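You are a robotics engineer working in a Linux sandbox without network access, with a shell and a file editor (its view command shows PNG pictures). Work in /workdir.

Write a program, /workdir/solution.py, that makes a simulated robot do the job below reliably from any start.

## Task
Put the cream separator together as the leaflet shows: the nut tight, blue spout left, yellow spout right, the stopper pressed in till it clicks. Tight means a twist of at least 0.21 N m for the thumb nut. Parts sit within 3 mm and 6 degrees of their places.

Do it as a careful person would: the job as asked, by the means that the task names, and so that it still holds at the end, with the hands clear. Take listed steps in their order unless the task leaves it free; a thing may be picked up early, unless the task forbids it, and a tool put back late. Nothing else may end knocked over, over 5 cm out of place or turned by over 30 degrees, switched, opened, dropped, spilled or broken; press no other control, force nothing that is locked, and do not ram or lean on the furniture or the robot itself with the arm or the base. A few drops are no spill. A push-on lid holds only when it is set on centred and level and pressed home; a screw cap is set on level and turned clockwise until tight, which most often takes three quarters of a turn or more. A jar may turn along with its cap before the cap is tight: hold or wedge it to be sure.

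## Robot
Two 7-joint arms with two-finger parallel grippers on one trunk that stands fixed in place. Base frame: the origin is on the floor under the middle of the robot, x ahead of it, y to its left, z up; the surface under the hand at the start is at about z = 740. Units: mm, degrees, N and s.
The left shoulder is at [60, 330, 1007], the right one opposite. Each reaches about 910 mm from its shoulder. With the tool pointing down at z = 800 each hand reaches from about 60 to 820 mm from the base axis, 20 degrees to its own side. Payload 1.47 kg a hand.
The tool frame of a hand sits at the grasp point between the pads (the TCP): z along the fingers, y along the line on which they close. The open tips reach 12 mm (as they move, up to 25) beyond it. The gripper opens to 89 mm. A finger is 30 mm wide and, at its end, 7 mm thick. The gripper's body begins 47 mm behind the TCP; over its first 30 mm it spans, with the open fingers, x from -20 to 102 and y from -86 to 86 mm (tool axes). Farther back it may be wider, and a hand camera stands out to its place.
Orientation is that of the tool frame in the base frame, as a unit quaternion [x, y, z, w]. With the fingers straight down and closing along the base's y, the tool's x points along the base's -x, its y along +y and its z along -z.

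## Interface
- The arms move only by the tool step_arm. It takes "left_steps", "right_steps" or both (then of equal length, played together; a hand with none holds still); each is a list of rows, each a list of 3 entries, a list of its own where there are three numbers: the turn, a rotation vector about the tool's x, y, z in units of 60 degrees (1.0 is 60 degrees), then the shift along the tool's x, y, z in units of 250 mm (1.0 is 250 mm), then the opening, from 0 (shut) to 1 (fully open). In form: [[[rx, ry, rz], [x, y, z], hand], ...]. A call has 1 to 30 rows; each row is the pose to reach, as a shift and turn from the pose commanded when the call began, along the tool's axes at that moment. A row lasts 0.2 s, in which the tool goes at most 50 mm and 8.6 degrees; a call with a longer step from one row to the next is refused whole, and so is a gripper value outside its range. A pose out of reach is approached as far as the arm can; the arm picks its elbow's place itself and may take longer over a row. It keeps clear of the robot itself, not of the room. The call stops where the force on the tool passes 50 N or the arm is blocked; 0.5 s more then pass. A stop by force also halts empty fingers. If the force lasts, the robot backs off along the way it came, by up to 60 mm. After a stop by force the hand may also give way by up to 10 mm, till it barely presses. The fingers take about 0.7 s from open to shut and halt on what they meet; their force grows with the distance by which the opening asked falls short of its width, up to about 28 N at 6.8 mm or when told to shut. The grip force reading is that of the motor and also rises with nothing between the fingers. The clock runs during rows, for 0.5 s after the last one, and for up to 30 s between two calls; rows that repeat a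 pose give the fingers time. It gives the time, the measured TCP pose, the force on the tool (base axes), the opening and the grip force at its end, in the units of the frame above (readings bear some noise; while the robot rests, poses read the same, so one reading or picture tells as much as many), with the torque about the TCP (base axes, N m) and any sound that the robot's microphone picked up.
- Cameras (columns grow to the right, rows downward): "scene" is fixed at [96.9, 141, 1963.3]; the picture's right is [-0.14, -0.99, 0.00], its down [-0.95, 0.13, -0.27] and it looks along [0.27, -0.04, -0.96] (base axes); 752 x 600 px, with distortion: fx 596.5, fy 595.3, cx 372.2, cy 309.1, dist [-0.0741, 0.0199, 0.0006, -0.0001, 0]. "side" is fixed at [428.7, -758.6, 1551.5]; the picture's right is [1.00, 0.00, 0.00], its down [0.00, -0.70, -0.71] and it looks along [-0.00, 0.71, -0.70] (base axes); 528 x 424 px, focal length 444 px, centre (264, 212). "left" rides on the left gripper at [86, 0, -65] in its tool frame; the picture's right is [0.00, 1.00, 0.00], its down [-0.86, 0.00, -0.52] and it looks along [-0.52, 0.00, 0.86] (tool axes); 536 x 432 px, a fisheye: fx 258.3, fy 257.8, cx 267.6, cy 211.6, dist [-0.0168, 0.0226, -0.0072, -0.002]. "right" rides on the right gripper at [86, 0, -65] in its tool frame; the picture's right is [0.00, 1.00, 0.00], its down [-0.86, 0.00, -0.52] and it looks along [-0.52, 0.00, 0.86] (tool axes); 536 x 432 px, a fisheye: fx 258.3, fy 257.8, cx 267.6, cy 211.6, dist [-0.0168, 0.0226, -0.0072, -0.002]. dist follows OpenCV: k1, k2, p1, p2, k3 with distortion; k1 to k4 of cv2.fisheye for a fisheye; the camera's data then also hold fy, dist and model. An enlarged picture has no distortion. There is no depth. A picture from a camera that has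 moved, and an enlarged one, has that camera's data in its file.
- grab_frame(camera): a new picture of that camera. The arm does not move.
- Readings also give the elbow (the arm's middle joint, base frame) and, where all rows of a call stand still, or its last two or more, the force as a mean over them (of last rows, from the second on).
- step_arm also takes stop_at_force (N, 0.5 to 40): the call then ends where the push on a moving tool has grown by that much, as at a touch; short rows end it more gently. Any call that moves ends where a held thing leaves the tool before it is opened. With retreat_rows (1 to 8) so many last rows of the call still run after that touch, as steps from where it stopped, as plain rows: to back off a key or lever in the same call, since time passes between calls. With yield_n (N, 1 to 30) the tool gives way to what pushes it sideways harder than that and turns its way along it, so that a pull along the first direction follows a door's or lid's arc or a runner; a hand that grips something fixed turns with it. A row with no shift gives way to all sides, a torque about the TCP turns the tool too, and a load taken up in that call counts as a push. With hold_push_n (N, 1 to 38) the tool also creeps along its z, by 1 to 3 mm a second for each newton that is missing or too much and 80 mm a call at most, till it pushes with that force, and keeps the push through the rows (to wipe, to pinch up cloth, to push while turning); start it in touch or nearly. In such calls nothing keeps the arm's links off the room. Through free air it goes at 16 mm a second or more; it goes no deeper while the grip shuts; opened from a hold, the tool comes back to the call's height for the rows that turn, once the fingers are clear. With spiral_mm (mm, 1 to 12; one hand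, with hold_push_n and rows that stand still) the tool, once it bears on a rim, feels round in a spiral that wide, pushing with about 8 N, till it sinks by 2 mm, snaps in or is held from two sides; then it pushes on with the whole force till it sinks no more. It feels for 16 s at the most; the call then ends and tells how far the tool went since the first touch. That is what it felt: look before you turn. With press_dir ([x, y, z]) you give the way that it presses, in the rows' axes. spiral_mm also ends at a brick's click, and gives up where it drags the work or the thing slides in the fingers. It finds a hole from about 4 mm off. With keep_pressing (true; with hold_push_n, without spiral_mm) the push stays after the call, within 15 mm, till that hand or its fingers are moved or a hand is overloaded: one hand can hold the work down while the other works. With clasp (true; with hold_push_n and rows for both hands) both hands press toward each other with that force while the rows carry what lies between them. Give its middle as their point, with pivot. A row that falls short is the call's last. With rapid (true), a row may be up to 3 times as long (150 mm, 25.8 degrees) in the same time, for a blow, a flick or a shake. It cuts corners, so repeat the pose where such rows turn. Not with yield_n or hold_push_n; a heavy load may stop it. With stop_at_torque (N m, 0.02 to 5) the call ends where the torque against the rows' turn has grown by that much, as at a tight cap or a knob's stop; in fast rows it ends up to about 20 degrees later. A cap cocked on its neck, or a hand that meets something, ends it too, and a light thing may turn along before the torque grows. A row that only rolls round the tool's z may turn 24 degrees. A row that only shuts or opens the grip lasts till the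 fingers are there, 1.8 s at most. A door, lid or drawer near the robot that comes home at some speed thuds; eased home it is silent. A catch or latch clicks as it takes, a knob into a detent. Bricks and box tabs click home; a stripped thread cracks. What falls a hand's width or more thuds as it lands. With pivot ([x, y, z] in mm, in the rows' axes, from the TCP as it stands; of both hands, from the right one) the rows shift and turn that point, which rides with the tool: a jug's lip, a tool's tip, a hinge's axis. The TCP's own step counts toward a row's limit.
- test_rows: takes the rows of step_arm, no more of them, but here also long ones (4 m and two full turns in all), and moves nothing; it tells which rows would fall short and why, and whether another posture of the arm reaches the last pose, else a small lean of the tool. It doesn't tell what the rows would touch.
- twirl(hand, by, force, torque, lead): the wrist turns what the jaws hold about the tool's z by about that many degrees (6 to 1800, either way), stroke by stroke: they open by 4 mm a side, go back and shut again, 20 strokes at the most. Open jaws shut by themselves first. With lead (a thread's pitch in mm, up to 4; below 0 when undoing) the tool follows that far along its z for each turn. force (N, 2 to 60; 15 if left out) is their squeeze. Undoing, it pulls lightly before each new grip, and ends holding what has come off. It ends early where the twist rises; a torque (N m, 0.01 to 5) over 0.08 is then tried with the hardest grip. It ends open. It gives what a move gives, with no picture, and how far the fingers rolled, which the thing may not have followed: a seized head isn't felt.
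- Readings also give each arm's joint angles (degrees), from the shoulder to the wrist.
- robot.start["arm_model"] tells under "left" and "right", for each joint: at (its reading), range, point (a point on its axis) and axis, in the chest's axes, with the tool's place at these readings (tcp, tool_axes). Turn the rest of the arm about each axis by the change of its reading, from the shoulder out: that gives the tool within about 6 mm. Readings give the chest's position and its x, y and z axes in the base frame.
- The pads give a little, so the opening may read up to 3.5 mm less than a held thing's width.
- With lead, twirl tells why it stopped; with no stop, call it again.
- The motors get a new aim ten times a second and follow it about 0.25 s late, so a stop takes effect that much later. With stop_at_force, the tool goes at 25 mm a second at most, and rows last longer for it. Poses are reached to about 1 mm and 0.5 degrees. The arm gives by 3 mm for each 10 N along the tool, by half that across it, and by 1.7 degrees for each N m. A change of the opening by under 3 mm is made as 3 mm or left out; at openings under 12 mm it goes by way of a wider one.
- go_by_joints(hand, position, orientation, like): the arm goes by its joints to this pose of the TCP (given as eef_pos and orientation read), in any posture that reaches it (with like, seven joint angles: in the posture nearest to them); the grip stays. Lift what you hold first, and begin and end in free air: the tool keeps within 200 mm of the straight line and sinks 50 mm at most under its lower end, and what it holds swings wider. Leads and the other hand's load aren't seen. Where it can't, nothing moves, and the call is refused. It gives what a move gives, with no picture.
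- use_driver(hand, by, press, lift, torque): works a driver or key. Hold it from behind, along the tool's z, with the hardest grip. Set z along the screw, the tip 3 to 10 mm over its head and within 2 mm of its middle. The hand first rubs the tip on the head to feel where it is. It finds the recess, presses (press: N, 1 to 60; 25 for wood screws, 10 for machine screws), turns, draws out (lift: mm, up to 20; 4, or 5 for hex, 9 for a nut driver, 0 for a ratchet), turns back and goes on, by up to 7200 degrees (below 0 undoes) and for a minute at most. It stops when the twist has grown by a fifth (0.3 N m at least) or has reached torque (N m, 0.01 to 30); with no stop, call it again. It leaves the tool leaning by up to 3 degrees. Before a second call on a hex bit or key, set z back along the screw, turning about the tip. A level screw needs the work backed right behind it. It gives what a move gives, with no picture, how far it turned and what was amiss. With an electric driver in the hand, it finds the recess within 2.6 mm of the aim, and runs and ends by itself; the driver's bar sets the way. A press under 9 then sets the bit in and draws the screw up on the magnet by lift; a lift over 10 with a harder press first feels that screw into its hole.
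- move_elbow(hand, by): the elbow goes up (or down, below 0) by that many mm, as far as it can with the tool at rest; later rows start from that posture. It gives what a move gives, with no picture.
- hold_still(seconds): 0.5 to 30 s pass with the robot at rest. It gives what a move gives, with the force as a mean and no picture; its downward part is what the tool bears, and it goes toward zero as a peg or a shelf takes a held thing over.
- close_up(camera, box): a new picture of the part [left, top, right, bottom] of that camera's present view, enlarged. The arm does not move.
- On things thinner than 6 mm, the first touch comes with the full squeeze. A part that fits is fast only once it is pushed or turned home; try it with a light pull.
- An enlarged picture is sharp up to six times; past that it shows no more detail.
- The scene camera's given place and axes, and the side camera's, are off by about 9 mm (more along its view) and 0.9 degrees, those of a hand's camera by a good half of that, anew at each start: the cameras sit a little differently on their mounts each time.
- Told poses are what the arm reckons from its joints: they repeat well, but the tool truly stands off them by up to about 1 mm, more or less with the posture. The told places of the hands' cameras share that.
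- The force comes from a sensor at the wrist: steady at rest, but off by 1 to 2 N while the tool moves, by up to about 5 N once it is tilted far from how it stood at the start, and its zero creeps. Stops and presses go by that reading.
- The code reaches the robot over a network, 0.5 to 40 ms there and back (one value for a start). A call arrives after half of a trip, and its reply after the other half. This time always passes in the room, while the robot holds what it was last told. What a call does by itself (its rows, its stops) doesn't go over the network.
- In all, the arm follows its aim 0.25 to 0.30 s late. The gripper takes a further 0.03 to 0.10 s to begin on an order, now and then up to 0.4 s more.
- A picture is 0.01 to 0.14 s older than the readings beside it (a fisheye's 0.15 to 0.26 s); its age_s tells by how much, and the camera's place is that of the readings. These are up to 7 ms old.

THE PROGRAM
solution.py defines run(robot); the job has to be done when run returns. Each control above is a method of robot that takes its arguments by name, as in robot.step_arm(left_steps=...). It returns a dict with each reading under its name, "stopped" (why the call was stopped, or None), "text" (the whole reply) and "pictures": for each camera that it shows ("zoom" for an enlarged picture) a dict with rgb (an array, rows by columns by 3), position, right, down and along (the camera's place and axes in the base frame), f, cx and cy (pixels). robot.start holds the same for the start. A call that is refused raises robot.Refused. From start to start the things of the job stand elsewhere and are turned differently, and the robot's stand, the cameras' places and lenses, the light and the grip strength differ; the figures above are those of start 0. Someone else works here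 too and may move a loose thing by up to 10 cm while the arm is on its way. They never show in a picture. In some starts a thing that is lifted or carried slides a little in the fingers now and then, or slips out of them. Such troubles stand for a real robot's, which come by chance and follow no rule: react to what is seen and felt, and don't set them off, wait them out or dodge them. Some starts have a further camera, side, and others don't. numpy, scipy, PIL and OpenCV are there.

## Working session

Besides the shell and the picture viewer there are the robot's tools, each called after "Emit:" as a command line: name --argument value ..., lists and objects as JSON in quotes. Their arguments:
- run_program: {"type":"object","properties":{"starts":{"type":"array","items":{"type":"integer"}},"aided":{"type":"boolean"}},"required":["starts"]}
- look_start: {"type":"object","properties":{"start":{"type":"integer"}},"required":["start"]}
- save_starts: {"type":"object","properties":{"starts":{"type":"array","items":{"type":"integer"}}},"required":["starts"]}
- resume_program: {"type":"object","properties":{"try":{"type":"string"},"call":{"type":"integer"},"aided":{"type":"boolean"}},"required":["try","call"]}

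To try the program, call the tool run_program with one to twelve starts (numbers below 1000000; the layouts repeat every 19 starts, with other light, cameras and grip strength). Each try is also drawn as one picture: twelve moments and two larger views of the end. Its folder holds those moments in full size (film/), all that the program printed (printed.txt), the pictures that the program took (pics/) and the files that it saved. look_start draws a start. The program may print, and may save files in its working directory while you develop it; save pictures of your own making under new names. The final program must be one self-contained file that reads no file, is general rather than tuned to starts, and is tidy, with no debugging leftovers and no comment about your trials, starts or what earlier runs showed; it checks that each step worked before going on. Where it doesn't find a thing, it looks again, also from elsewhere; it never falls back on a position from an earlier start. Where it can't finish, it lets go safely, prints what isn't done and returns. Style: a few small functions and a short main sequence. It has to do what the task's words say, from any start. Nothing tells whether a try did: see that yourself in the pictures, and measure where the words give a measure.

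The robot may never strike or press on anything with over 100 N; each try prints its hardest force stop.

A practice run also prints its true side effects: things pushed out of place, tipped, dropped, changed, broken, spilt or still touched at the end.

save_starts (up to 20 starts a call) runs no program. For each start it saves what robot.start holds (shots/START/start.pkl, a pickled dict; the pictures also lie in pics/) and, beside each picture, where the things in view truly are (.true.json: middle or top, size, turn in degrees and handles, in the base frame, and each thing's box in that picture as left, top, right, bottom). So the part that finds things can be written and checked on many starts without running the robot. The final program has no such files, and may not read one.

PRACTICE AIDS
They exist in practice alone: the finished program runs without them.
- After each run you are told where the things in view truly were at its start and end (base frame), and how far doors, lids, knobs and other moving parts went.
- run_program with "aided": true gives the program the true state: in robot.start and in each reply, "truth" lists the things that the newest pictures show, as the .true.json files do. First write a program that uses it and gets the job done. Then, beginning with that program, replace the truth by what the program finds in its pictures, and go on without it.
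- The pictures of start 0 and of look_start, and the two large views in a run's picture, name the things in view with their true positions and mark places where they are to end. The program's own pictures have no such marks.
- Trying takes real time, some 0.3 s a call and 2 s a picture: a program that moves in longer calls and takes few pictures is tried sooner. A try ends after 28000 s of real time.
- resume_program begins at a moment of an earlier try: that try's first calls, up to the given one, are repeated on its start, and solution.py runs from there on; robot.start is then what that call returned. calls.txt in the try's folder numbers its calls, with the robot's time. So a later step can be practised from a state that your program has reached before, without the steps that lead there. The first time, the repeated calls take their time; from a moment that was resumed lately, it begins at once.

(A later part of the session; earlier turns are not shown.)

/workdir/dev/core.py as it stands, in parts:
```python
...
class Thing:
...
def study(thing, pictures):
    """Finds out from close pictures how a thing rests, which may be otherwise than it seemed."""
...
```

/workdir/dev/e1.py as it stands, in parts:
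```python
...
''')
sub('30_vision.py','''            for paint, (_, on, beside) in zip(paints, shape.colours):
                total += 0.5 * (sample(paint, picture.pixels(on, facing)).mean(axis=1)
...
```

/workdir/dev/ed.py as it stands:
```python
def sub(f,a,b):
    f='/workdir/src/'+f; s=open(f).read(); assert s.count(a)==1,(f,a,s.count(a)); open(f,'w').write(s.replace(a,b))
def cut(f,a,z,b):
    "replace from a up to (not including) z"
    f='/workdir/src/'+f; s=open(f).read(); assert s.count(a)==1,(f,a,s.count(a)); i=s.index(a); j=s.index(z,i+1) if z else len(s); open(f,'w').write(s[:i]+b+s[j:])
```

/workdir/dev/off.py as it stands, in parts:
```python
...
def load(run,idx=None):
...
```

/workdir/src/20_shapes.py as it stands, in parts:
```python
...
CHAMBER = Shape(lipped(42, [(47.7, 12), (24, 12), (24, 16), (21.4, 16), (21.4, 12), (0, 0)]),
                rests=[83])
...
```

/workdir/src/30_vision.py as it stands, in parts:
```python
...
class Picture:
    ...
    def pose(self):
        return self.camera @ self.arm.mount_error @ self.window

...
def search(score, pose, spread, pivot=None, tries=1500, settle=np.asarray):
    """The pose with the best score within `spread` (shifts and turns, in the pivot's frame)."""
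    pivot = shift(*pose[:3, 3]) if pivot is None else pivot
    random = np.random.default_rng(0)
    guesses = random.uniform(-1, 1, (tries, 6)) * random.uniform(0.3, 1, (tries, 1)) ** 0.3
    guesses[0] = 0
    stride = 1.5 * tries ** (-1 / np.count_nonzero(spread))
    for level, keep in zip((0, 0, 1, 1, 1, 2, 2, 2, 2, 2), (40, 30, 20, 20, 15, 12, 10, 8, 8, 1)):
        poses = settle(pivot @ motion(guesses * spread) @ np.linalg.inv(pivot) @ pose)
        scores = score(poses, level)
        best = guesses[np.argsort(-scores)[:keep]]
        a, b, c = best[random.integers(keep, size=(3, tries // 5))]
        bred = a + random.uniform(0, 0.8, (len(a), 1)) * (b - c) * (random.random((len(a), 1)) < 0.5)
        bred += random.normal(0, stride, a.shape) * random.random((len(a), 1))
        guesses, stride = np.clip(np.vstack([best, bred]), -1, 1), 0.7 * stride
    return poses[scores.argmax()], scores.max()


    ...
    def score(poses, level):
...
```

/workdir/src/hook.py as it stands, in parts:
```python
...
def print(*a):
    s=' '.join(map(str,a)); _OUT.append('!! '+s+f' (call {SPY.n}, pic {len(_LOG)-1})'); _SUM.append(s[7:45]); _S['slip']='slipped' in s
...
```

```bash
cd /workdir && awk '/put_on yellow/,0' runs/037_start113/dbg.txt | grep -v elbow | cut -c1-130; ls runs/*/log.pkl 2>/dev/null | wc -l; free -m; cat /sys/fs/cgroup/memory.max; awk '/put_on milk float/,/free_st/' runs/037_start114/dbg.txt | grep -v elbow | cut -c1-130; cat dev/tip.py
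```

```text
== put_on yellow spout call 375 t 685 cpu 132
 confirm p75 ev42 d[-0.1 0.1 0.0 0.0 0.0 0.0] err[0.6 -0.0 0.0] lean0/0
 plan right tw-70 tilt0 [660 -269 796] tw99 tilt0 [566 35 891]
 hover p76 ev38 d[0.2 0.1 0.0 0.0 0.0 0.0] err[0.8 0.1 0.0] lean0/0
 held p77 ev40 d[0.2 0.4 -0.9 -5.3 0.0 -0.0] err[0.2 -0.2 0.5] lean5/5 w9.2
 held p78 ev37 d[-0.1 0.2 0.3 -0.0 -0.0 0.0] err[0.3 0.3 0.2] lean0/0 w9.2
 lower [-0.4 -0.4 1.0]
 inspect p79 ev51 d[-0.9 -0.5 0.4 0.0 0.0 0.0] err[0.3 0.2 0.4] lean0/0
== put_on float chamber call 409 t 738 cpu 142
 confirm p82 ev44 d[0.2 0.2 0.0 0.0 0.0 0.0] err[0.9 0.4 0.0] lean0/0
 plan right tw7 tilt0 [400 -470 790] tw0 tilt0 [555 -44 927]
 hover p83 ev41 d[-0.2 0.1 0.0 0.0 0.0 0.0] err[0.7 0.5 0.0] lean0/0
 held p84 ev31 d[0.3 2.3 -0.6 -4.1 0.2 -0.0] err[0.6 -0.7 0.7] lean4/4 w9.2
 held p85 ev34 d[-0.2 0.4 -0.0 0.0 0.0 -0.0] err[-0.0 -0.3 0.5] lean0/1 w9.2
 lower [0.2 -0.6 1.7]
 inspect p86 ev46 d[0.2 -0.2 0.4 0.0 0.0 0.0] err[0.4 -0.3 0.4] lean0/0
== put_on milk float call 442 t 779 cpu 153
 confirm p89 ev18 d[0.2 0.1 0.0 0.0 0.0 0.0] err[0.2 -0.0 -0.1] lean0/0
 plan left tw13 tilt-8 [510 222 780] tw5 tilt-8 [526 2 929]
 hover p90 ev22 d[-0.2 -0.1 0.0 0.0 0.0 0.0] err[0.0 -0.2 -0.1] lean0/0
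 held p91 ev13 d[-0.3 0.1 0.4 -0.0 0.0 -0.0] err[-0.4 0.2 -0.2] lean0/0 w13.6
 lower [0.2 -0.2 0.9]
 inspect p92 ev15 d[-2.1 -0.2 -0.5 0.0 0.0 -0.0] err[0.1 -0.5 -0.6] lean0/0
== free_stopper milk tank call 473 t 820 cpu 158
 confirm p95 ev22 d[-1.0 -2.8 0.0 -0.0 -0.0 0.4] err[0.3 -0.1 0.0] lean88/88
 cost 0.10980473096461661
== put_on milk tank call 485 t 831 cpu 163
 confirm p98 ev79 d[0.2 0.3 0.0 0.0 0.0 0.0] err[0.3 0.3 0.5] lean0/0
 plan right tw5 tilt0 [576 -521 823] tw2 tilt0 [565 -60 996]
 hover p99 ev61 d[-0.0 0.4 0.0 0.0 0.0 0.0] err[0.3 0.7 0.5] lean0/0
 held p100 ev54 d[-0.7 1.4 0.0 -0.0 -0.0 0.0] err[-0.5 0.7 0.8] lean0/1 w4.8
 lower [0.5 -0.1 0.5]
 inspect p101 ev84 d[0.6 -0.3 0.2 0.0 0.0 0.0] err[-0.3 -0.4 -0.0] lean0/0
== put_on tank stopper call 517 t 874 cpu 170
 confirm p104 ev20 d[-1.1 -3.4 0.0 0.0 0.0 1.1] err[0.1 -0.1 0.0] lean88/88
 cost 0.10963375305935999
 plan left tw-12 tilt0 [710 181 768]
 hover p105 ev25 d[-0.4 -0.6 -0.0 0.0 0.0 0.4] err[-0.2 -0.5 0.0] lean88/88
 held p106 ev18 d[-0.7 0.2 0.7 0.0 0.0 0.0] err[-0.7 0.1 -0.8] lean45/45 w6.8
 held p107 ev26 d[-0.8 0.5 -0.2 0.0 0.0 -0.0] err[0.1 -0.1 0.3] lean0/0 w21.6
 lower [0.0 -0.7 1.5]
 inspect p108 ev30 d[-0.7 -0.6 -0.3 0.0 0.0 0.0] err[-0.5 0.3 -0.9] lean0/0
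== press_home tank stopper call 565 t 953 cpu 176
 press 15 [0.7 1.5 1.4] False
  call 570: snap None
 press 26 [-0.3 0.9 0.5] True
 inspect p109 ev30 d[0.1 -0.4 -0.5 0.0 0.0 0.0] err[0.3 0.5 -0.6] lean0/0
!! The separator is put together. (call 577, pic 109)
66
               total        used        free      shared  buff/cache   available
Mem:            3984         339        3403          13         466        3644
Swap:              0           0           0
== put_on milk float call 453 t 785 cpu 154
 confirm p89 ev21 d[0.3 0.2 0.0 0.0 0.0 0.0] err[-0.7 -0.1 -0.1] lean0/0
 plan left tw-20 tilt-22 [273 439 782] tw2 tilt-22 [431 99 931]
 hover p90 ev23 d[0.1 0.0 0.0 0.0 0.0 0.0] err[-0.6 -0.1 -0.1] lean0/0
 held p91 ev17 d[0.0 -0.5 -0.7 -0.0 0.0 0.0] err[0.4 0.4 0.1] lean0/0 w13.5
 lower [0.4 0.2 1.7]
 inspect p92 ev18 d[1.1 2.6 -0.1 0.0 0.0 0.0] err[-0.3 0.6 -0.2] lean0/0
 inspect p93 ev14 d[1.1 2.5 0.4 0.0 0.0 0.0] err[-0.2 0.4 0.3] lean0/0
 inspect p94 ev15 d[1.2 2.4 0.3 0.0 0.0 0.0] err[-0.1 0.4 0.2] lean0/0
!! put_on (milk float): it does not sit in its place (call 490, pic 94)
 inspect p95 ev19 d[1.0 2.7 0.3 0.0 0.0 0.0] err[-0.3 0.7 0.2] lean0/0
 inspect p96 ev16 d[1.0 2.6 0.5 0.0 0.0 0.0] err[-0.3 0.5 0.4] lean0/0
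 inspect p97 ev16 d[1.0 2.3 0.2 0.0 0.0 0.0] err[-0.3 0.3 0.1] lean0/0
 plan left tw2 tilt0 [431 102 928] tw2 tilt0 [430 100 928]
 hover p98 ev19 d[0.0 0.3 -0.0 0.0 0.0 0.0] err[-0.3 0.6 0.1] lean0/0
 held p99 ev16 d[-1.2 0.3 1.4 -1.2 5.8 0.0] err[-0.4 0.6 -1.1] lean6/0 w14.0
 held p100 ev16 d[0.4 -0.1 0.2 -0.0 0.0 0.0] err[-1.2 0.7 -1.0] lean0/5 w14.0
 lower [0.4 -0.5 1.5]
 inspect p101 ev19 d[0.5 -0.3 -0.5 0.0 0.0 0.0] err[-0.8 0.6 -0.6] lean0/0
== free_stopper milk tank call 522 t 876 cpu 164

# ---- dev harness: tips parts over, then recovers them
def run(robot):
    bench = Bench(robot); bench.survey(0); rnd=np.random.default_rng(int(bench.arms[0].lens['rgb'].sum()))
    parts={p.name:p for a,p in JOB if a is put_on}
    for name in ['brass cone','steel cone','thumb nut','steel cone']:
        part=parts[name]; dbg('step', part, bench, 'tip')
        try:
            thing = next(t for t in bench.loose if t.name==part.name)
            arm, hand, spin = choose_grip(bench, thing, part.place(bench.base))
            pick(bench, thing, arm, hand, GRIPS[part.shape].width)
            rel=np.degrees(np.arcsin(hand[2,0]))
            opts=[(0,arm,shift(*spot+(0,0,h))@downward(heading(spot-arm.shoulder)+tw,tl),tl) for spot in bench.open_spots(arm,thing,(190,260,330,400))[:6] for tw in [-90,-60,-30,30,60,90] for tl,h in ((115,190),(100,130),(88,100))]
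            obs=bench.obstacles(thing); cr=crowding(obs,30); opts=[(cr(o[2])+min(30,awkwardness(arm,obs,o[2],o[2]))+rnd.uniform(0,20)+(115-o[3])/2,*o[1:3]) for o in opts]
            _,goal=bench.first_reachable(opts,lambda p:[raised(arm.pose,950),raised(p,950),p])
            spot=goal[:3,3]; arm.travel(goal,950); arm.jaws(min(89,arm.width+25)); arm.move(arm.pose@shift(z=-35),15); arm.rise(950); robot.hold_still(seconds=2)
            arm.opening=89; bench.view(arm,*spot[:2],HIGH)
            dbg('TIPPED',*[(t['centre'],t['tilt']) for t in robot.truth if t['name']==name])
            t=stand_up(bench,part)
            dbg('END',*[(t['centre'],t['tilt']) for t in robot.truth if t['name']==name])
        except (Trouble,StopIteration) as e:
            print('       '+str(e)); arm=bench.active
            with suppress(Trouble): set_down(bench,arm)cat: /sys/fs/cgroup/memory.max: No such file or directory
```

```bash
cd /workdir/dev && ls ../runs/*/log.pkl | tail -5; cat > m.py <<'E'
from off import *
import resource
f=[f for f in sorted(glob.glob('/workdir/runs/0[123]*/log.pkl')) if any(l['tag']=='confirm float chamber' for l in pickle.load(open(f,'rb')))][-1]
L=pickle.load(open(f,'rb')); i=[i for i,l in enumerate(L) if l['tag']=='confirm float chamber'][0]; del L
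A,P=load(f.split('/')[-2],[i-1,i]); print(f,resource.getrusage(0).ru_maxrss//1024)
t=time.process_time(); th=Thing(CHAMBER,P[i].fits[0][2],1); study(th,P[i-1:i+1]); print(th.score,th.pose[:3,3],resource.getrusage(0).ru_maxrss//1024,time.process_time()-t)
E
python m.py; cat > t.py <<'E'
from ed import *
sub('30_vision.py','''        scores = score(poses, level)
''','''        scores = np.hstack([score(poses[k:k + 300], level) for k in range(0, len(poses), 300)])
''')
E
python t.py; python m.py
```

```text
../runs/033_start106/log.pkl
../runs/034_start102/log.pkl
../runs/034_start106/log.pkl
../runs/035_start102/log.pkl
../runs/035_start106/log.pkl
/workdir/runs/031_start73/log.pkl 172
0.7871337 [ 317.55 -375.93  740.  ] 388 3.452936588
/workdir/runs/031_start73/log.pkl 172
0.7871337 [ 317.55 -375.93  740.  ] 174 2.23538876
```

```bash
cd /workdir; ls; wc -l src/*
```

```text
dev
pics
runs
shots
solution.py
src
start0
   82 src/10_geom.py
  141 src/20_shapes.py
  206 src/30_vision.py
  178 src/40_find.py
  208 src/50_arm.py
  162 src/60_bench.py
  134 src/70_plan.py
  320 src/80_job.py
   51 src/hook.py
    4 src/mk.sh
 1486 total
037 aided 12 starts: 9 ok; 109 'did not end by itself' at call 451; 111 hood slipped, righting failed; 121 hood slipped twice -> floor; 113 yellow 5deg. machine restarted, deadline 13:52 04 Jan
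```

```bash
cd /workdir; cat src/70_plan.py src/80_job.py
```

```text
# ---------------------------------------------------------- choosing grips

@dataclass
class Grip:
    """How a part is held."""
    width: float  # of the part between the fingers
    height: float  # of the finger tips over the part's underside
    rise: float  # how much higher the tips of a tilted hand stay, times the sine of the tilt
    wall: float = 0.0  # the radius of the wall that is pinched, or 0 to grip across the axis
    tilts: tuple = (0, 8, -8, 15, -15, 22, -22, 33)
    play: float = 14.0  # how much wider than the part the fingers open

    def hand(self, yaw, tilt, side=1):
        """The hand's pose in the part's frame; a tilted hand moves on to keep its pads on it."""
        angle, most = np.radians(tilt), 15 if self.wall else 8
        lift = self.rise * abs(np.sin(angle))
        ahead = np.clip(lift / np.tan(angle), -most, most) if lift > 0 else 11 * np.tan(angle)
        return (turn(z=yaw) @ shift(ahead, side * self.wall, self.height + lift) @ downward(0, tilt)
                @ shift(z=-finger_length(self.width)))


GRIPS = {FOOT: Grip(48.6, 12, 13), RING: Grip(4.5, 1.8, 15, 26.5, (35,)), CONE: Grip(21, 11.5, 13),
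         HOOD: Grip(58, 14, 0), NUT: Grip(30, 3, 13), FLOAT: Grip(14, 13.7, 14),
         BLUE: Grip(9, 38, -12, 51, play=9), YELLOW: Grip(9, 31, 0, 50),
         CHAMBER: Grip(9, 25, 0, 50), TANK: Grip(4.5, 58, 0, 69), STOPPER: Grip(22, 65, 0)}
SHAFT, KNOB = [(33, 7), (38, 7), (43, 7)], [(72, 22), (79, 22)]  # from the stopper's tip, width
TURNS = (-30, 60), (60, -30), (-12, 60), (42, -30), (-30, 90)  # tilts for righting a part
HEADROOM = 30.0  # how far over the separator a part is carried


def crowding(obstacles, width, play=Grip.play):
    """A function that gives a cost for how near the hand comes to anything at a pose."""
    half, tip = (width + play) / 2, finger_length(width)
    finger = np.vstack([box((-15, half, tip - 17), (15, half + 7, tip), 4),
                        box((-15, width / 2, -15), (15, half + 11, tip - 17), 6),
                        box((-18, width / 2, -47), (18, half + 22, -15), 10)])
    body = np.vstack([box((-22, -70, -80), (22, 70, -47), 12),
                      box((22, -20, -90), (104, 20, -47), 12),
                      *[circle(50, z, 20)[:, :3] for z in range(-320, -79, 16)]])
    points = np.vstack([finger, finger * (1, -1, 1), body])
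    margin = np.r_[np.zeros(2 * len(finger)), np.full(len(body), 8)]

    def cost(pose):
        hand = moved(pose, points)
        gap = (obstacles.query(hand, distance_upper_bound=30)[0] - margin).min()
        gap = min(gap, hand[margin > 0, 2].min() - TABLE - 8)
        outboard = np.abs(hand[:, 1]).max() - max(abs(pose[1, 3]) + 75, 480)
        return np.interp(gap, (1, 3.5, 6, 10, 20), (100, 30, 8, 2, 0)) + max(0, outboard) / 4

    return cost


def awkwardness(arm, obstacles, low, high):
    """A cost for the arm's going down from one pose to another among these obstacles."""
    gap = obstacles.query(arm.forearm(low), distance_upper_bound=110)[0].min()
    return (max(arm.strain(low), arm.strain(high)) + np.interp(gap, (60, 75, 110), (100, 15, 0))
            + max(arm.trespass(low[:3, 3]), arm.trespass(arm.wrist(low))))


def choose_grip(bench, thing, seat):
    """An arm, its pose in the part's frame, and how the part is turned on its seat."""
    grip, obstacles, options = GRIPS[thing.shape], bench.obstacles(thing), []
    crowded = crowding(obstacles, grip.width, grip.play)
    yaws = np.arange(0, 360, 15)
    lifts = [raised(pose, bench.top + HEADROOM) for pose in (thing.pose, seat)]
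    for tilt, side in product(grip.tilts, (1, -1) if grip.wall else (1,)):
        hands = [grip.hand(yaw, tilt, side) for yaw in yaws]
        cramped = [np.array([crowded(pose @ hand) for hand in hands])
                   for pose in (thing.pose, shift(z=15) @ seat)]
        for arm in bench.arms:
            take, put = (np.array([awkwardness(arm, obstacles, low @ hand, high @ hand)
                                   for hand in hands]) for low, high in zip((thing.pose, seat), lifts))
            take += cramped[0] + abs(tilt) / 4 + 2 * (arm is not bench.nearest(thing.pose, seat))
            put += (cramped[1] - cramped[1].min()) / 4
            for k, hand in enumerate(hands):
                m = k if thing.shape in (BLUE, YELLOW) else put.argmin()
                options.append((take[k] + put[m], arm, hand, turn(z=yaws[m] - yaws[k])))
    return bench.first_reachable(options, lambda hand, spin: [
        pose @ hand for pose in (lifts[0], thing.pose, lifts[0], lifts[1] @ spin, seat @ spin)])


def pinch(point, yaw, tilt, width):
    """The pose for taking a point just over the table between the finger tips."""
    sine, cosine = abs(np.sin(np.radians(tilt))), np.cos(np.radians(tilt))
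    fingers, wrist = 1.5 + 15 * sine + 6 * cosine, 20 + 50 * sine - 95 * cosine  # room they need
    return (raised(shift(*point), TABLE + max(fingers, wrist)) @ downward(yaw, tilt)
            @ shift(z=6 - finger_length(width)))


def choose_turn(bench, thing):
    """An arm, and its poses before and after giving a tipped part about a quarter turn back."""
    shape, obstacles, options = thing.shape, bench.obstacles(thing), []
    width, (radii, heights) = 2 * shape.radius, shape.section.T
    waist = moved(thing.pose, (0, 0, heights[radii > shape.radius - 0.5].mean()))
    crowded, around = crowding(obstacles, width), range(0, 360, 30)

    def cost(hand):
        return crowded(hand) + awkwardness(arm, obstacles, hand, raised(hand, bench.clear))

    for arm, (before, after) in product(bench.arms, TURNS):
        spots = bench.open_spots(arm, thing, (190, 260, 330, 400))[:5]
        spot, facing = min(product(spots, around), key=lambda place: cost(pinch(*place, after, width))
                           + cost(pinch(*place, before, width)) / 4)  # it may need another turn
        put = pinch(spot, facing, after, width)
        unfinished = np.interp(lean(thing.pose) - abs(after - before), (-30, 0, 20, 62, 75),
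                               (30, 0, 12, 20, 55))
        for yaw in around if lean(thing.pose) > 165 else [heading(thing.pose[:3, 2])]:
            take = pinch(waist, yaw + 180 * (before > after), before, width)
            options.append((cost(take) + cost(put) + unfinished + max(before, after - 60) / 4,
                            arm, take, put))
    return bench.first_reachable(options, lambda take, put: [
        raised(hand, height) for hand in (take, put) for height in (bench.clear, 0, bench.clear)])


def lying_grips(bench, stopper, obstacles, holds):
    """The (cost, arm, pose, width) of each way to take the lying stopper."""
    to_tip = heading(-stopper.pose[:3, 2])
    for arm, (along, width), about, tilt in product(bench.arms, holds, (0, 180), GRIPS[STOPPER].tilts):
        x, y, z = moved(stopper.pose, (0, 0, along))
        z = max(z - 6, TABLE + 2 + 15 * abs(np.sin(np.radians(tilt))))
        hand = shift(x, y, z) @ downward(to_tip + about, tilt) @ shift(z=-finger_length(width))
        cost = (crowding(obstacles, width)(hand) + abs(tilt) / 4 + (along - 33) / 5
                + awkwardness(arm, obstacles, hand, raised(hand, TABLE + 100)))
        yield cost, arm, hand, width


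def choose_lying_grip(bench, stopper, holds):
    """An arm, its pose in the frame of the lying stopper, and the width that it grips."""
    options = lying_grips(bench, stopper, bench.obstacles(stopper), holds)
    arm, hand, width = bench.first_reachable(options, lambda hand, _: [raised(hand, TABLE + 100), hand])
    dbg('plan', arm, hand)  # DEV
    return arm, np.linalg.inv(stopper.pose) @ hand, width


# ----------------------------------------------------------------- the job

@dataclass
class Part:
    name: str
    shape: Shape
    seat: float  # the height of its underside over the table, once it is in place
    yaw: float = 0.0
    short: float = 0.0  # how far over its seat the hand leaves it

    def place(self, base):
        return base @ shift(z=self.seat) @ turn(z=self.yaw)


TANK_STOPPER = Part("tank stopper", STOPPER, 187)
AIMED_AT, ALLOWED = (2.5, 2.5, 3, 3.5), (3, 3, 6, 6)  # off centre, too high, leaning, turned


def pick(bench, thing, arm, hand, width):
    """Takes a last look at a thing from just above, and grips it."""
    arm.opening = width + GRIPS[thing.shape].play
    above = shift(z=45) @ thing.pose if thing.lying else thing.pose @ shift(z=45)
    arm.travel(raised(above @ hand, TABLE + 100), bench.clear)
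    seen = refind(thing, [arm.portrait(thing.shape, thing.pose)], 8)
    dbg('hover', seen, thing.pose)  # DEV
    if seen.evidence < SURE - 2:
        raise Trouble("it is no longer where it was")
    thing.pose = seen.pose
    if arm.feel(thing.pose @ hand, 4) > 2.5:
        raise Trouble("the fingers met something on their way down")
    arm.seize(thing, width)
    outline = cKDTree(thing.skin[:, :2])
    if apart(thing.pose, bench.base) > 80 and any(
            outline.query(built.skin[:, :2])[0].min() < 8 for built in bench.built):
        outward = np.sign(thing.middle[1] - bench.base[1, 3])  # from under a spout's tube
        arm.move(shift(0, 35 * outward, 22) @ arm.pose, 15)
        dbg('drawn out')  # DEV


def look_in_hand(arm):
    """Finds out how the hand holds its load, which may have slid or sagged."""
    shape, pose, tips = arm.load.shape, arm.load.pose, arm.pose @ shift(z=18)
    sag, looks = 9 if GRIPS[shape].wall else 3, HELD_STOPPER if shape is STOPPER else shape
    picture = arm.portrait(shape, pose)
    seen = Thing(shape, *refit(looks, [picture], pose, (3, 3, 0.7, 0, 0, 0),
                               (9, 3, 8, sag, 18, 0), tips))
    find_tube(seen, [picture])
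    dbg('held', seen, pose, tips, w=arm.width)  # DEV
    if seen.evidence < SURE - 3:
        raise Trouble("it is not seen in the fingers")
    arm.grasp = np.linalg.inv(seen.pose) @ arm.pose


def lower(bench, arm, part, place):
    """Brings the held part level over its place and lets it down until it bears."""
    above = raised(place, bench.top + HEADROOM)
    arm.travel(above @ arm.grasp, (above @ arm.grasp)[2, 3])
    for _ in range(3):
        for _ in range(3):
            look_in_hand(arm)
            steady = np.abs(between(arm.pose, above @ arm.grasp)).max() < 3
            arm.move(shift(z=(8 - HEADROOM) * steady) @ above @ arm.grasp, 15)
            if steady:
                break
        goal = raised(shift(z=part.short - 1) @ place @ arm.grasp, TABLE + BASE.height - 44)
        arm.heard_snap = arm.partner.heard_snap = False
        left = arm.feel(goal, 5)
        dbg('lower', arm.pose[:3, 3] - goal[:3, 3])  # DEV
        if part.shape is NUT or (left > 3.5 and part.shape is not RING):
            arm.push(8, 3, spiral_mm=3)
            left = arm.feel(goal, 7)
            dbg('spiral', arm.pose[:3, 3] - goal[:3, 3])  # DEV
        if left < 3.5 + 2 * (part.shape is RING):
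            return
        arm.move(above @ arm.grasp, 15)
    raise Trouble("it does not go down onto its seat")


def let_go(bench, arm):
    arm.jaws(min(89, max(13, arm.width + 9)))
    arm.rise(bench.clear)


def hand_over(bench, giver, seat):
    """Passes the stopper to the other hand, which takes its knob from behind."""
    taker, stopper = giver.partner, giver.load
    roomier = bench.nearest(shift(y=-bench.base[1, 3] - 20))
    spot = shift(*bench.open_spots(roomier, stopper)[0])
    azimuth, above = heading(seat[:3, 3] - taker.shoulder), raised(seat, bench.top + HEADROOM)
    tilt = min((0, 15), key=lambda t: taker.strain(above @ GRIPS[STOPPER].hand(azimuth, t)) + t / 3)
    offered = spot @ shift(z=260) @ turn(z=90 * giver.sign) @ turn(y=-45) @ shift(z=-34)
    giver.grasp = turn(z=180 - heading(giver.grasp[:3, 2])) @ giver.grasp
    side = 180 * (giver.grasp[2, 0] > 0)  # keeps the two cameras apart
    giver.travel(offered @ giver.grasp, bench.clear + 50)
    look_in_hand(giver)
    giver.move(offered @ giver.grasp)
    knob = shift(*(taker.base - giver.base)[:3, 3]) @ offered @ GRIPS[STOPPER].hand(side, tilt)
    taker.opening = 50
    taker.travel(knob @ shift(z=-45), bench.clear + 50)
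    try:
        if taker.feel(knob, 5) > 4:
            raise Trouble("the other hand met something on its way to the knob")
        taker.seize(stopper, GRIPS[STOPPER].width)
        taker.grasp = turn(z=azimuth - side) @ taker.grasp
        taker.taken_at = spot @ taker.grasp
        giver.jaws(35)
    finally:
        free = giver if taker.load else taker
        free.opening = 35
        free.move(free.pose @ shift(z=-70), 15)
        free.rise(bench.clear + 50)
    return bench.use(taker)


def inspect(bench, part, thing):
    """Whether a thing on the separator sits in its place; looks from more sides where in doubt."""
    arm, shape, pictures = bench.use(bench.active), part.shape, []
    place = part.place(arm.base)
    limits = np.multiply(AIMED_AT if bench.attempt < 3 else ALLOWED, 4 if shape is RING else 1)
    height, arm.opening = max(bench.clear, place[2, 3] + shape.height + 65), 89
    for twist in (0, 80, -80):
        arm.travel(arm.lifted(arm.above(place[:3, 3], twist), height), height)
        pictures.append(arm.portrait(shape, place))
        thing.pose, thing.score = refit(shape, pictures, place, (3, 3, 0.5, 0, 0, 0),
                                        (8, 8, 10, 14, 14, 0))
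        tube_seen = find_tube(thing, pictures)
        dbg('inspect', thing, place)  # DEV
        _, _, high, _, _, turned = between(place, thing.pose)
        thing.score *= high > -6  # what lies so much lower is the cone beneath
        misses = apart(thing.pose, place), high, lean(thing.pose), abs(turned)
        if thing.evidence > SURE - 2 and tube_seen and all(misses < limits):
            return True
    return False


def carry(bench, part, thing):
    """Takes a thing from where it is to its seat."""
    if thing.lying:
        pick(bench, thing, *choose_lying_grip(bench, thing, SHAFT))
        arm, spin = hand_over(bench, bench.active, part.place(bench.base)), np.eye(4)
    else:
        arm, hand, spin = choose_grip(bench, thing, part.place(bench.base))
        dbg('plan', arm, thing.pose @ hand, part.place(bench.base) @ spin @ hand)  # DEV
        pick(bench, thing, arm, hand, GRIPS[part.shape].width)
    place = part.place(arm.base) @ spin
    if part.shape is STOPPER:  # aims between the tank's hole and the true middle
        place[:2, 3] = (place + bench.built[-1].pose)[:2, 3] / 2
    lower(bench, arm, part, place)
    let_go(bench, arm)


def turn_back(bench, thing):
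    """Sets a small part that has tipped over down on open table, a quarter turn further up."""
    arm, take, put = choose_turn(bench, thing)
    dbg('turn', arm.side, *[x for p in (take, put) for x in (p[:3, 3], round(arm.twist(p)), round(lean(p)))])  # DEV
    pick(bench, thing, arm, np.linalg.inv(thing.pose) @ take, 2 * thing.shape.radius)
    arm.taken_at = raised(thing.shape.resting(put @ np.linalg.inv(arm.grasp)) @ arm.grasp, put[2, 3])
    set_down(bench, arm)


def nudge_back(bench, thing):
    """Pushes the rim of a pan that lies on its side until it settles on its underside."""
    arm, yaw = bench.use(bench.nearest(thing.pose)), heading(thing.pose[:3, 2])
    rim = (shift(*moved(thing.pose, (0, 0, thing.shape.height))) @ turn(z=yaw)
           @ shift(z=thing.shape.radius + 12))
    hand = min((downward(90), downward(-90)), key=lambda hand: arm.strain(rim @ hand))
    arm.opening = 0
    arm.travel(rim @ shift(20) @ hand, bench.clear)
    arm.feel(rim @ shift(-55) @ hand, 8)
    dbg('nudge', arm.side, between(rim @ hand, arm.pose))  # DEV
    arm.rise(bench.clear)


def stand_up(bench, part):
    """Finds a part, and gets it onto its underside if it has tipped over."""
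    for _ in range(4):
        thing = bench.locate(part)
        if not thing.lying:
            return thing
        (nudge_back if GRIPS[part.shape].wall else turn_back)(bench, thing)
    raise Trouble("it does not stand up")


def put_on(bench, part):
    """Puts a part in its place, from the table or from where it sits askew."""
    thing = next((thing for thing in bench.loose
                  if thing.name == part.name and apart(thing.pose, bench.base) < 30), None)
    if not (thing and inspect(bench, part, thing)):
        if not (thing and thing.evidence > SURE):
            bench.loose = [other for other in bench.loose if other is not thing]
            thing = (free_stopper if part.shape is STOPPER else stand_up)(bench, part)
        carry(bench, part, thing)
        if not inspect(bench, part, thing):
            raise Trouble("it does not sit in its place")
    bench.loose.remove(thing)
    bench.built.append(thing)


def tighten(bench, part):
    """Screws down the nut that stands on the spindle's thread."""
    arm, nut = bench.use(bench.nearest(bench.base)), bench.built[-1]
    hand = arm.above(np.r_[arm.base[:2, 3], (nut.pose @ GRIPS[NUT].hand(0, 0))[2, 3]])
    arm.opening = GRIPS[NUT].width + GRIPS[NUT].play
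    arm.travel(shift(z=20) @ hand, bench.clear)
    arm.feel(hand, 4)
    for _ in range(7):
        stopped = arm.read(arm.robot.twirl(hand=arm.side, by=1800, force=15, torque=0.3, lead=1.5))
        dbg('twirl', arm.pose[:3, 3] - arm.base[:3, 3], stopped)  # DEV
        if stopped:
            break
    let_go(bench, arm)
    if not (inspect(bench, part, nut) and "torque asked" in str(stopped)):
        raise Trouble("it is not tight on the hood")


def free_float(bench, part):
    """Moves the float to open table if it stands where a spout's tube will overhang it."""
    tubes = cKDTree(moved(bench.base, line((0, -120, 0), (0, 120, 0), 4)[:, :3]))
    if any(thing.shape is FLOAT and tubes.query(thing.middle)[0] < 50 for thing in bench.loose):
        thing = stand_up(bench, part)
        spot = shift(*bench.open_spots(bench.nearest(thing.pose), thing, (260, 330, 400))[0])
        arm, hand, spin = choose_grip(bench, thing, spot)
        pick(bench, thing, arm, hand, GRIPS[FLOAT].width)
        arm.taken_at = spot @ spin @ hand
        set_down(bench, arm)


def free_stopper(bench, part):
    """Finds the stopper; lays it on open table if its shaft is hard to get at with this part on."""
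    stopper = bench.locate(TANK_STOPPER)
    obstacles = bench.obstacles(stopper, Thing(part.shape, part.place(bench.base), 0))
    dbg('cost', min(cost for cost, *_ in lying_grips(bench, stopper, obstacles, SHAFT)))  # DEV
    if not stopper.lying or any(cost < 25 for cost, *_ in lying_grips(bench, stopper, obstacles, SHAFT)):
        return stopper
    pick(bench, stopper, *choose_lying_grip(bench, stopper, SHAFT + KNOB))
    arm = bench.active
    x, y, _ = bench.open_spots(arm, stopper)[0]
    arm.taken_at = (shift(x, y, arm.pose[2, 3] + TABLE - stopper.skin[:, 2].min())
                    @ turn(z=-heading(arm.pose[:3, 0])) @ shift(*-arm.pose[:3, 3]) @ arm.pose)
    set_down(bench, arm)
    return bench.locate(TANK_STOPPER)


def press_home(bench, part):
    """Presses the stopper's knob with the shut fingers until it clicks."""
    arm, stopper = bench.use(bench.nearest(bench.base)), bench.built[-1]
    hand = arm.above(np.r_[stopper.pose[:2, 3], TABLE + part.seat + STOPPER.height + finger_length(0)])
    arm.opening = 0
    arm.travel(shift(z=12) @ hand, bench.clear)
    arm.feel(shift(z=-4) @ hand, 5)
    for force in (15, 26, 38):
        if not any(arm.heard_snap for arm in bench.arms):
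            arm.push(force, 10)
            dbg('press', force, arm.pose[:3, 3] - hand[:3, 3], arm.heard_snap)  # DEV
    if not any(arm.heard_snap for arm in bench.arms):
        arm.feel(shift(z=-13) @ hand, 40)
        dbg('press more', arm.pose[:3, 3] - hand[:3, 3], arm.heard_snap)  # DEV
    arm.rise(bench.clear)
    if not any(arm.heard_snap for arm in bench.arms):
        raise Trouble("it does not click")
    if not inspect(bench, part, stopper):
        raise Trouble("it does not sit in its place")


def set_down(bench, arm):
    """Puts the hand's load, if any, back on the table, and lifts the hand clear."""
    if arm.load:
        height = max(bench.clear, (raised(arm.load.pose, bench.top + HEADROOM) @ arm.grasp)[2, 3])
        bench.use(arm).travel(shift(z=25) @ arm.taken_at, height)
        arm.feel(arm.taken_at, 4)
    let_go(bench, arm)


def persist(bench, action, part):
    """Carries out an action, beginning anew where it goes wrong; tells whether it got done."""
    dbg('step', part, bench, action.__name__)  # DEV
    for attempt in range(8):
        bench.attempt = attempt
        try:
            action(bench, part)
            return True
        except (Trouble, bench.arms[0].robot.Refused) as trouble:
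            print(f"{action.__name__} ({part.name}): {trouble}")
        for arm in sorted(bench.arms, key=lambda arm: bool(arm.load)):
            with suppress(Trouble, arm.robot.Refused):
                set_down(bench, arm)
            if arm.fell_short and not arm.load and arm.pose[2, 3] > bench.top + 50:
                with suppress(arm.robot.Refused):
                    arm.unwind()
    return False


JOB = [(Bench.survey, Part("base", BASE, 0)),
       (put_on, Part("bowl foot", FOOT, 54, short=8)),
       (put_on, Part("rubber ring", RING, 64, short=13)),
       *[(put_on, Part("steel cone", CONE, seat)) for seat in (75.5, 84.5, 93.5)],
       (put_on, Part("brass cone", CONE, 102.3)),
       (put_on, Part("bowl hood", HOOD, 72.5)),
       (put_on, Part("thumb nut", NUT, 137.5)),
       (tighten, Part("thumb nut", NUT, 128.5)),
       (free_float, Part("milk float", FLOAT, 149)),
       (put_on, Part("blue spout", BLUE, 50.3, yaw=90)),
       (put_on, Part("yellow spout", YELLOW, 95, yaw=-90)),
       (put_on, Part("float chamber", CHAMBER, 137)),
       (put_on, Part("milk float", FLOAT, 149)),
       (free_stopper, Part("milk tank", TANK, 173.3)),
       (put_on, Part("milk tank", TANK, 173.3)),
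       (put_on, TANK_STOPPER),
       (press_home, Part("tank stopper", STOPPER, 186.5))]


def run(robot):
    bench, left = Bench(robot), list(JOB)
    while left and persist(bench, *left[0]):
        left.pop(0)
    for arm in bench.arms:
        with suppress(Trouble, robot.Refused):
            bench.park(arm)
    print("Not done: " + ", ".join(f"{action.__name__} ({part.name})" for action, part in left)
          if left else "The separator is put together.")
```

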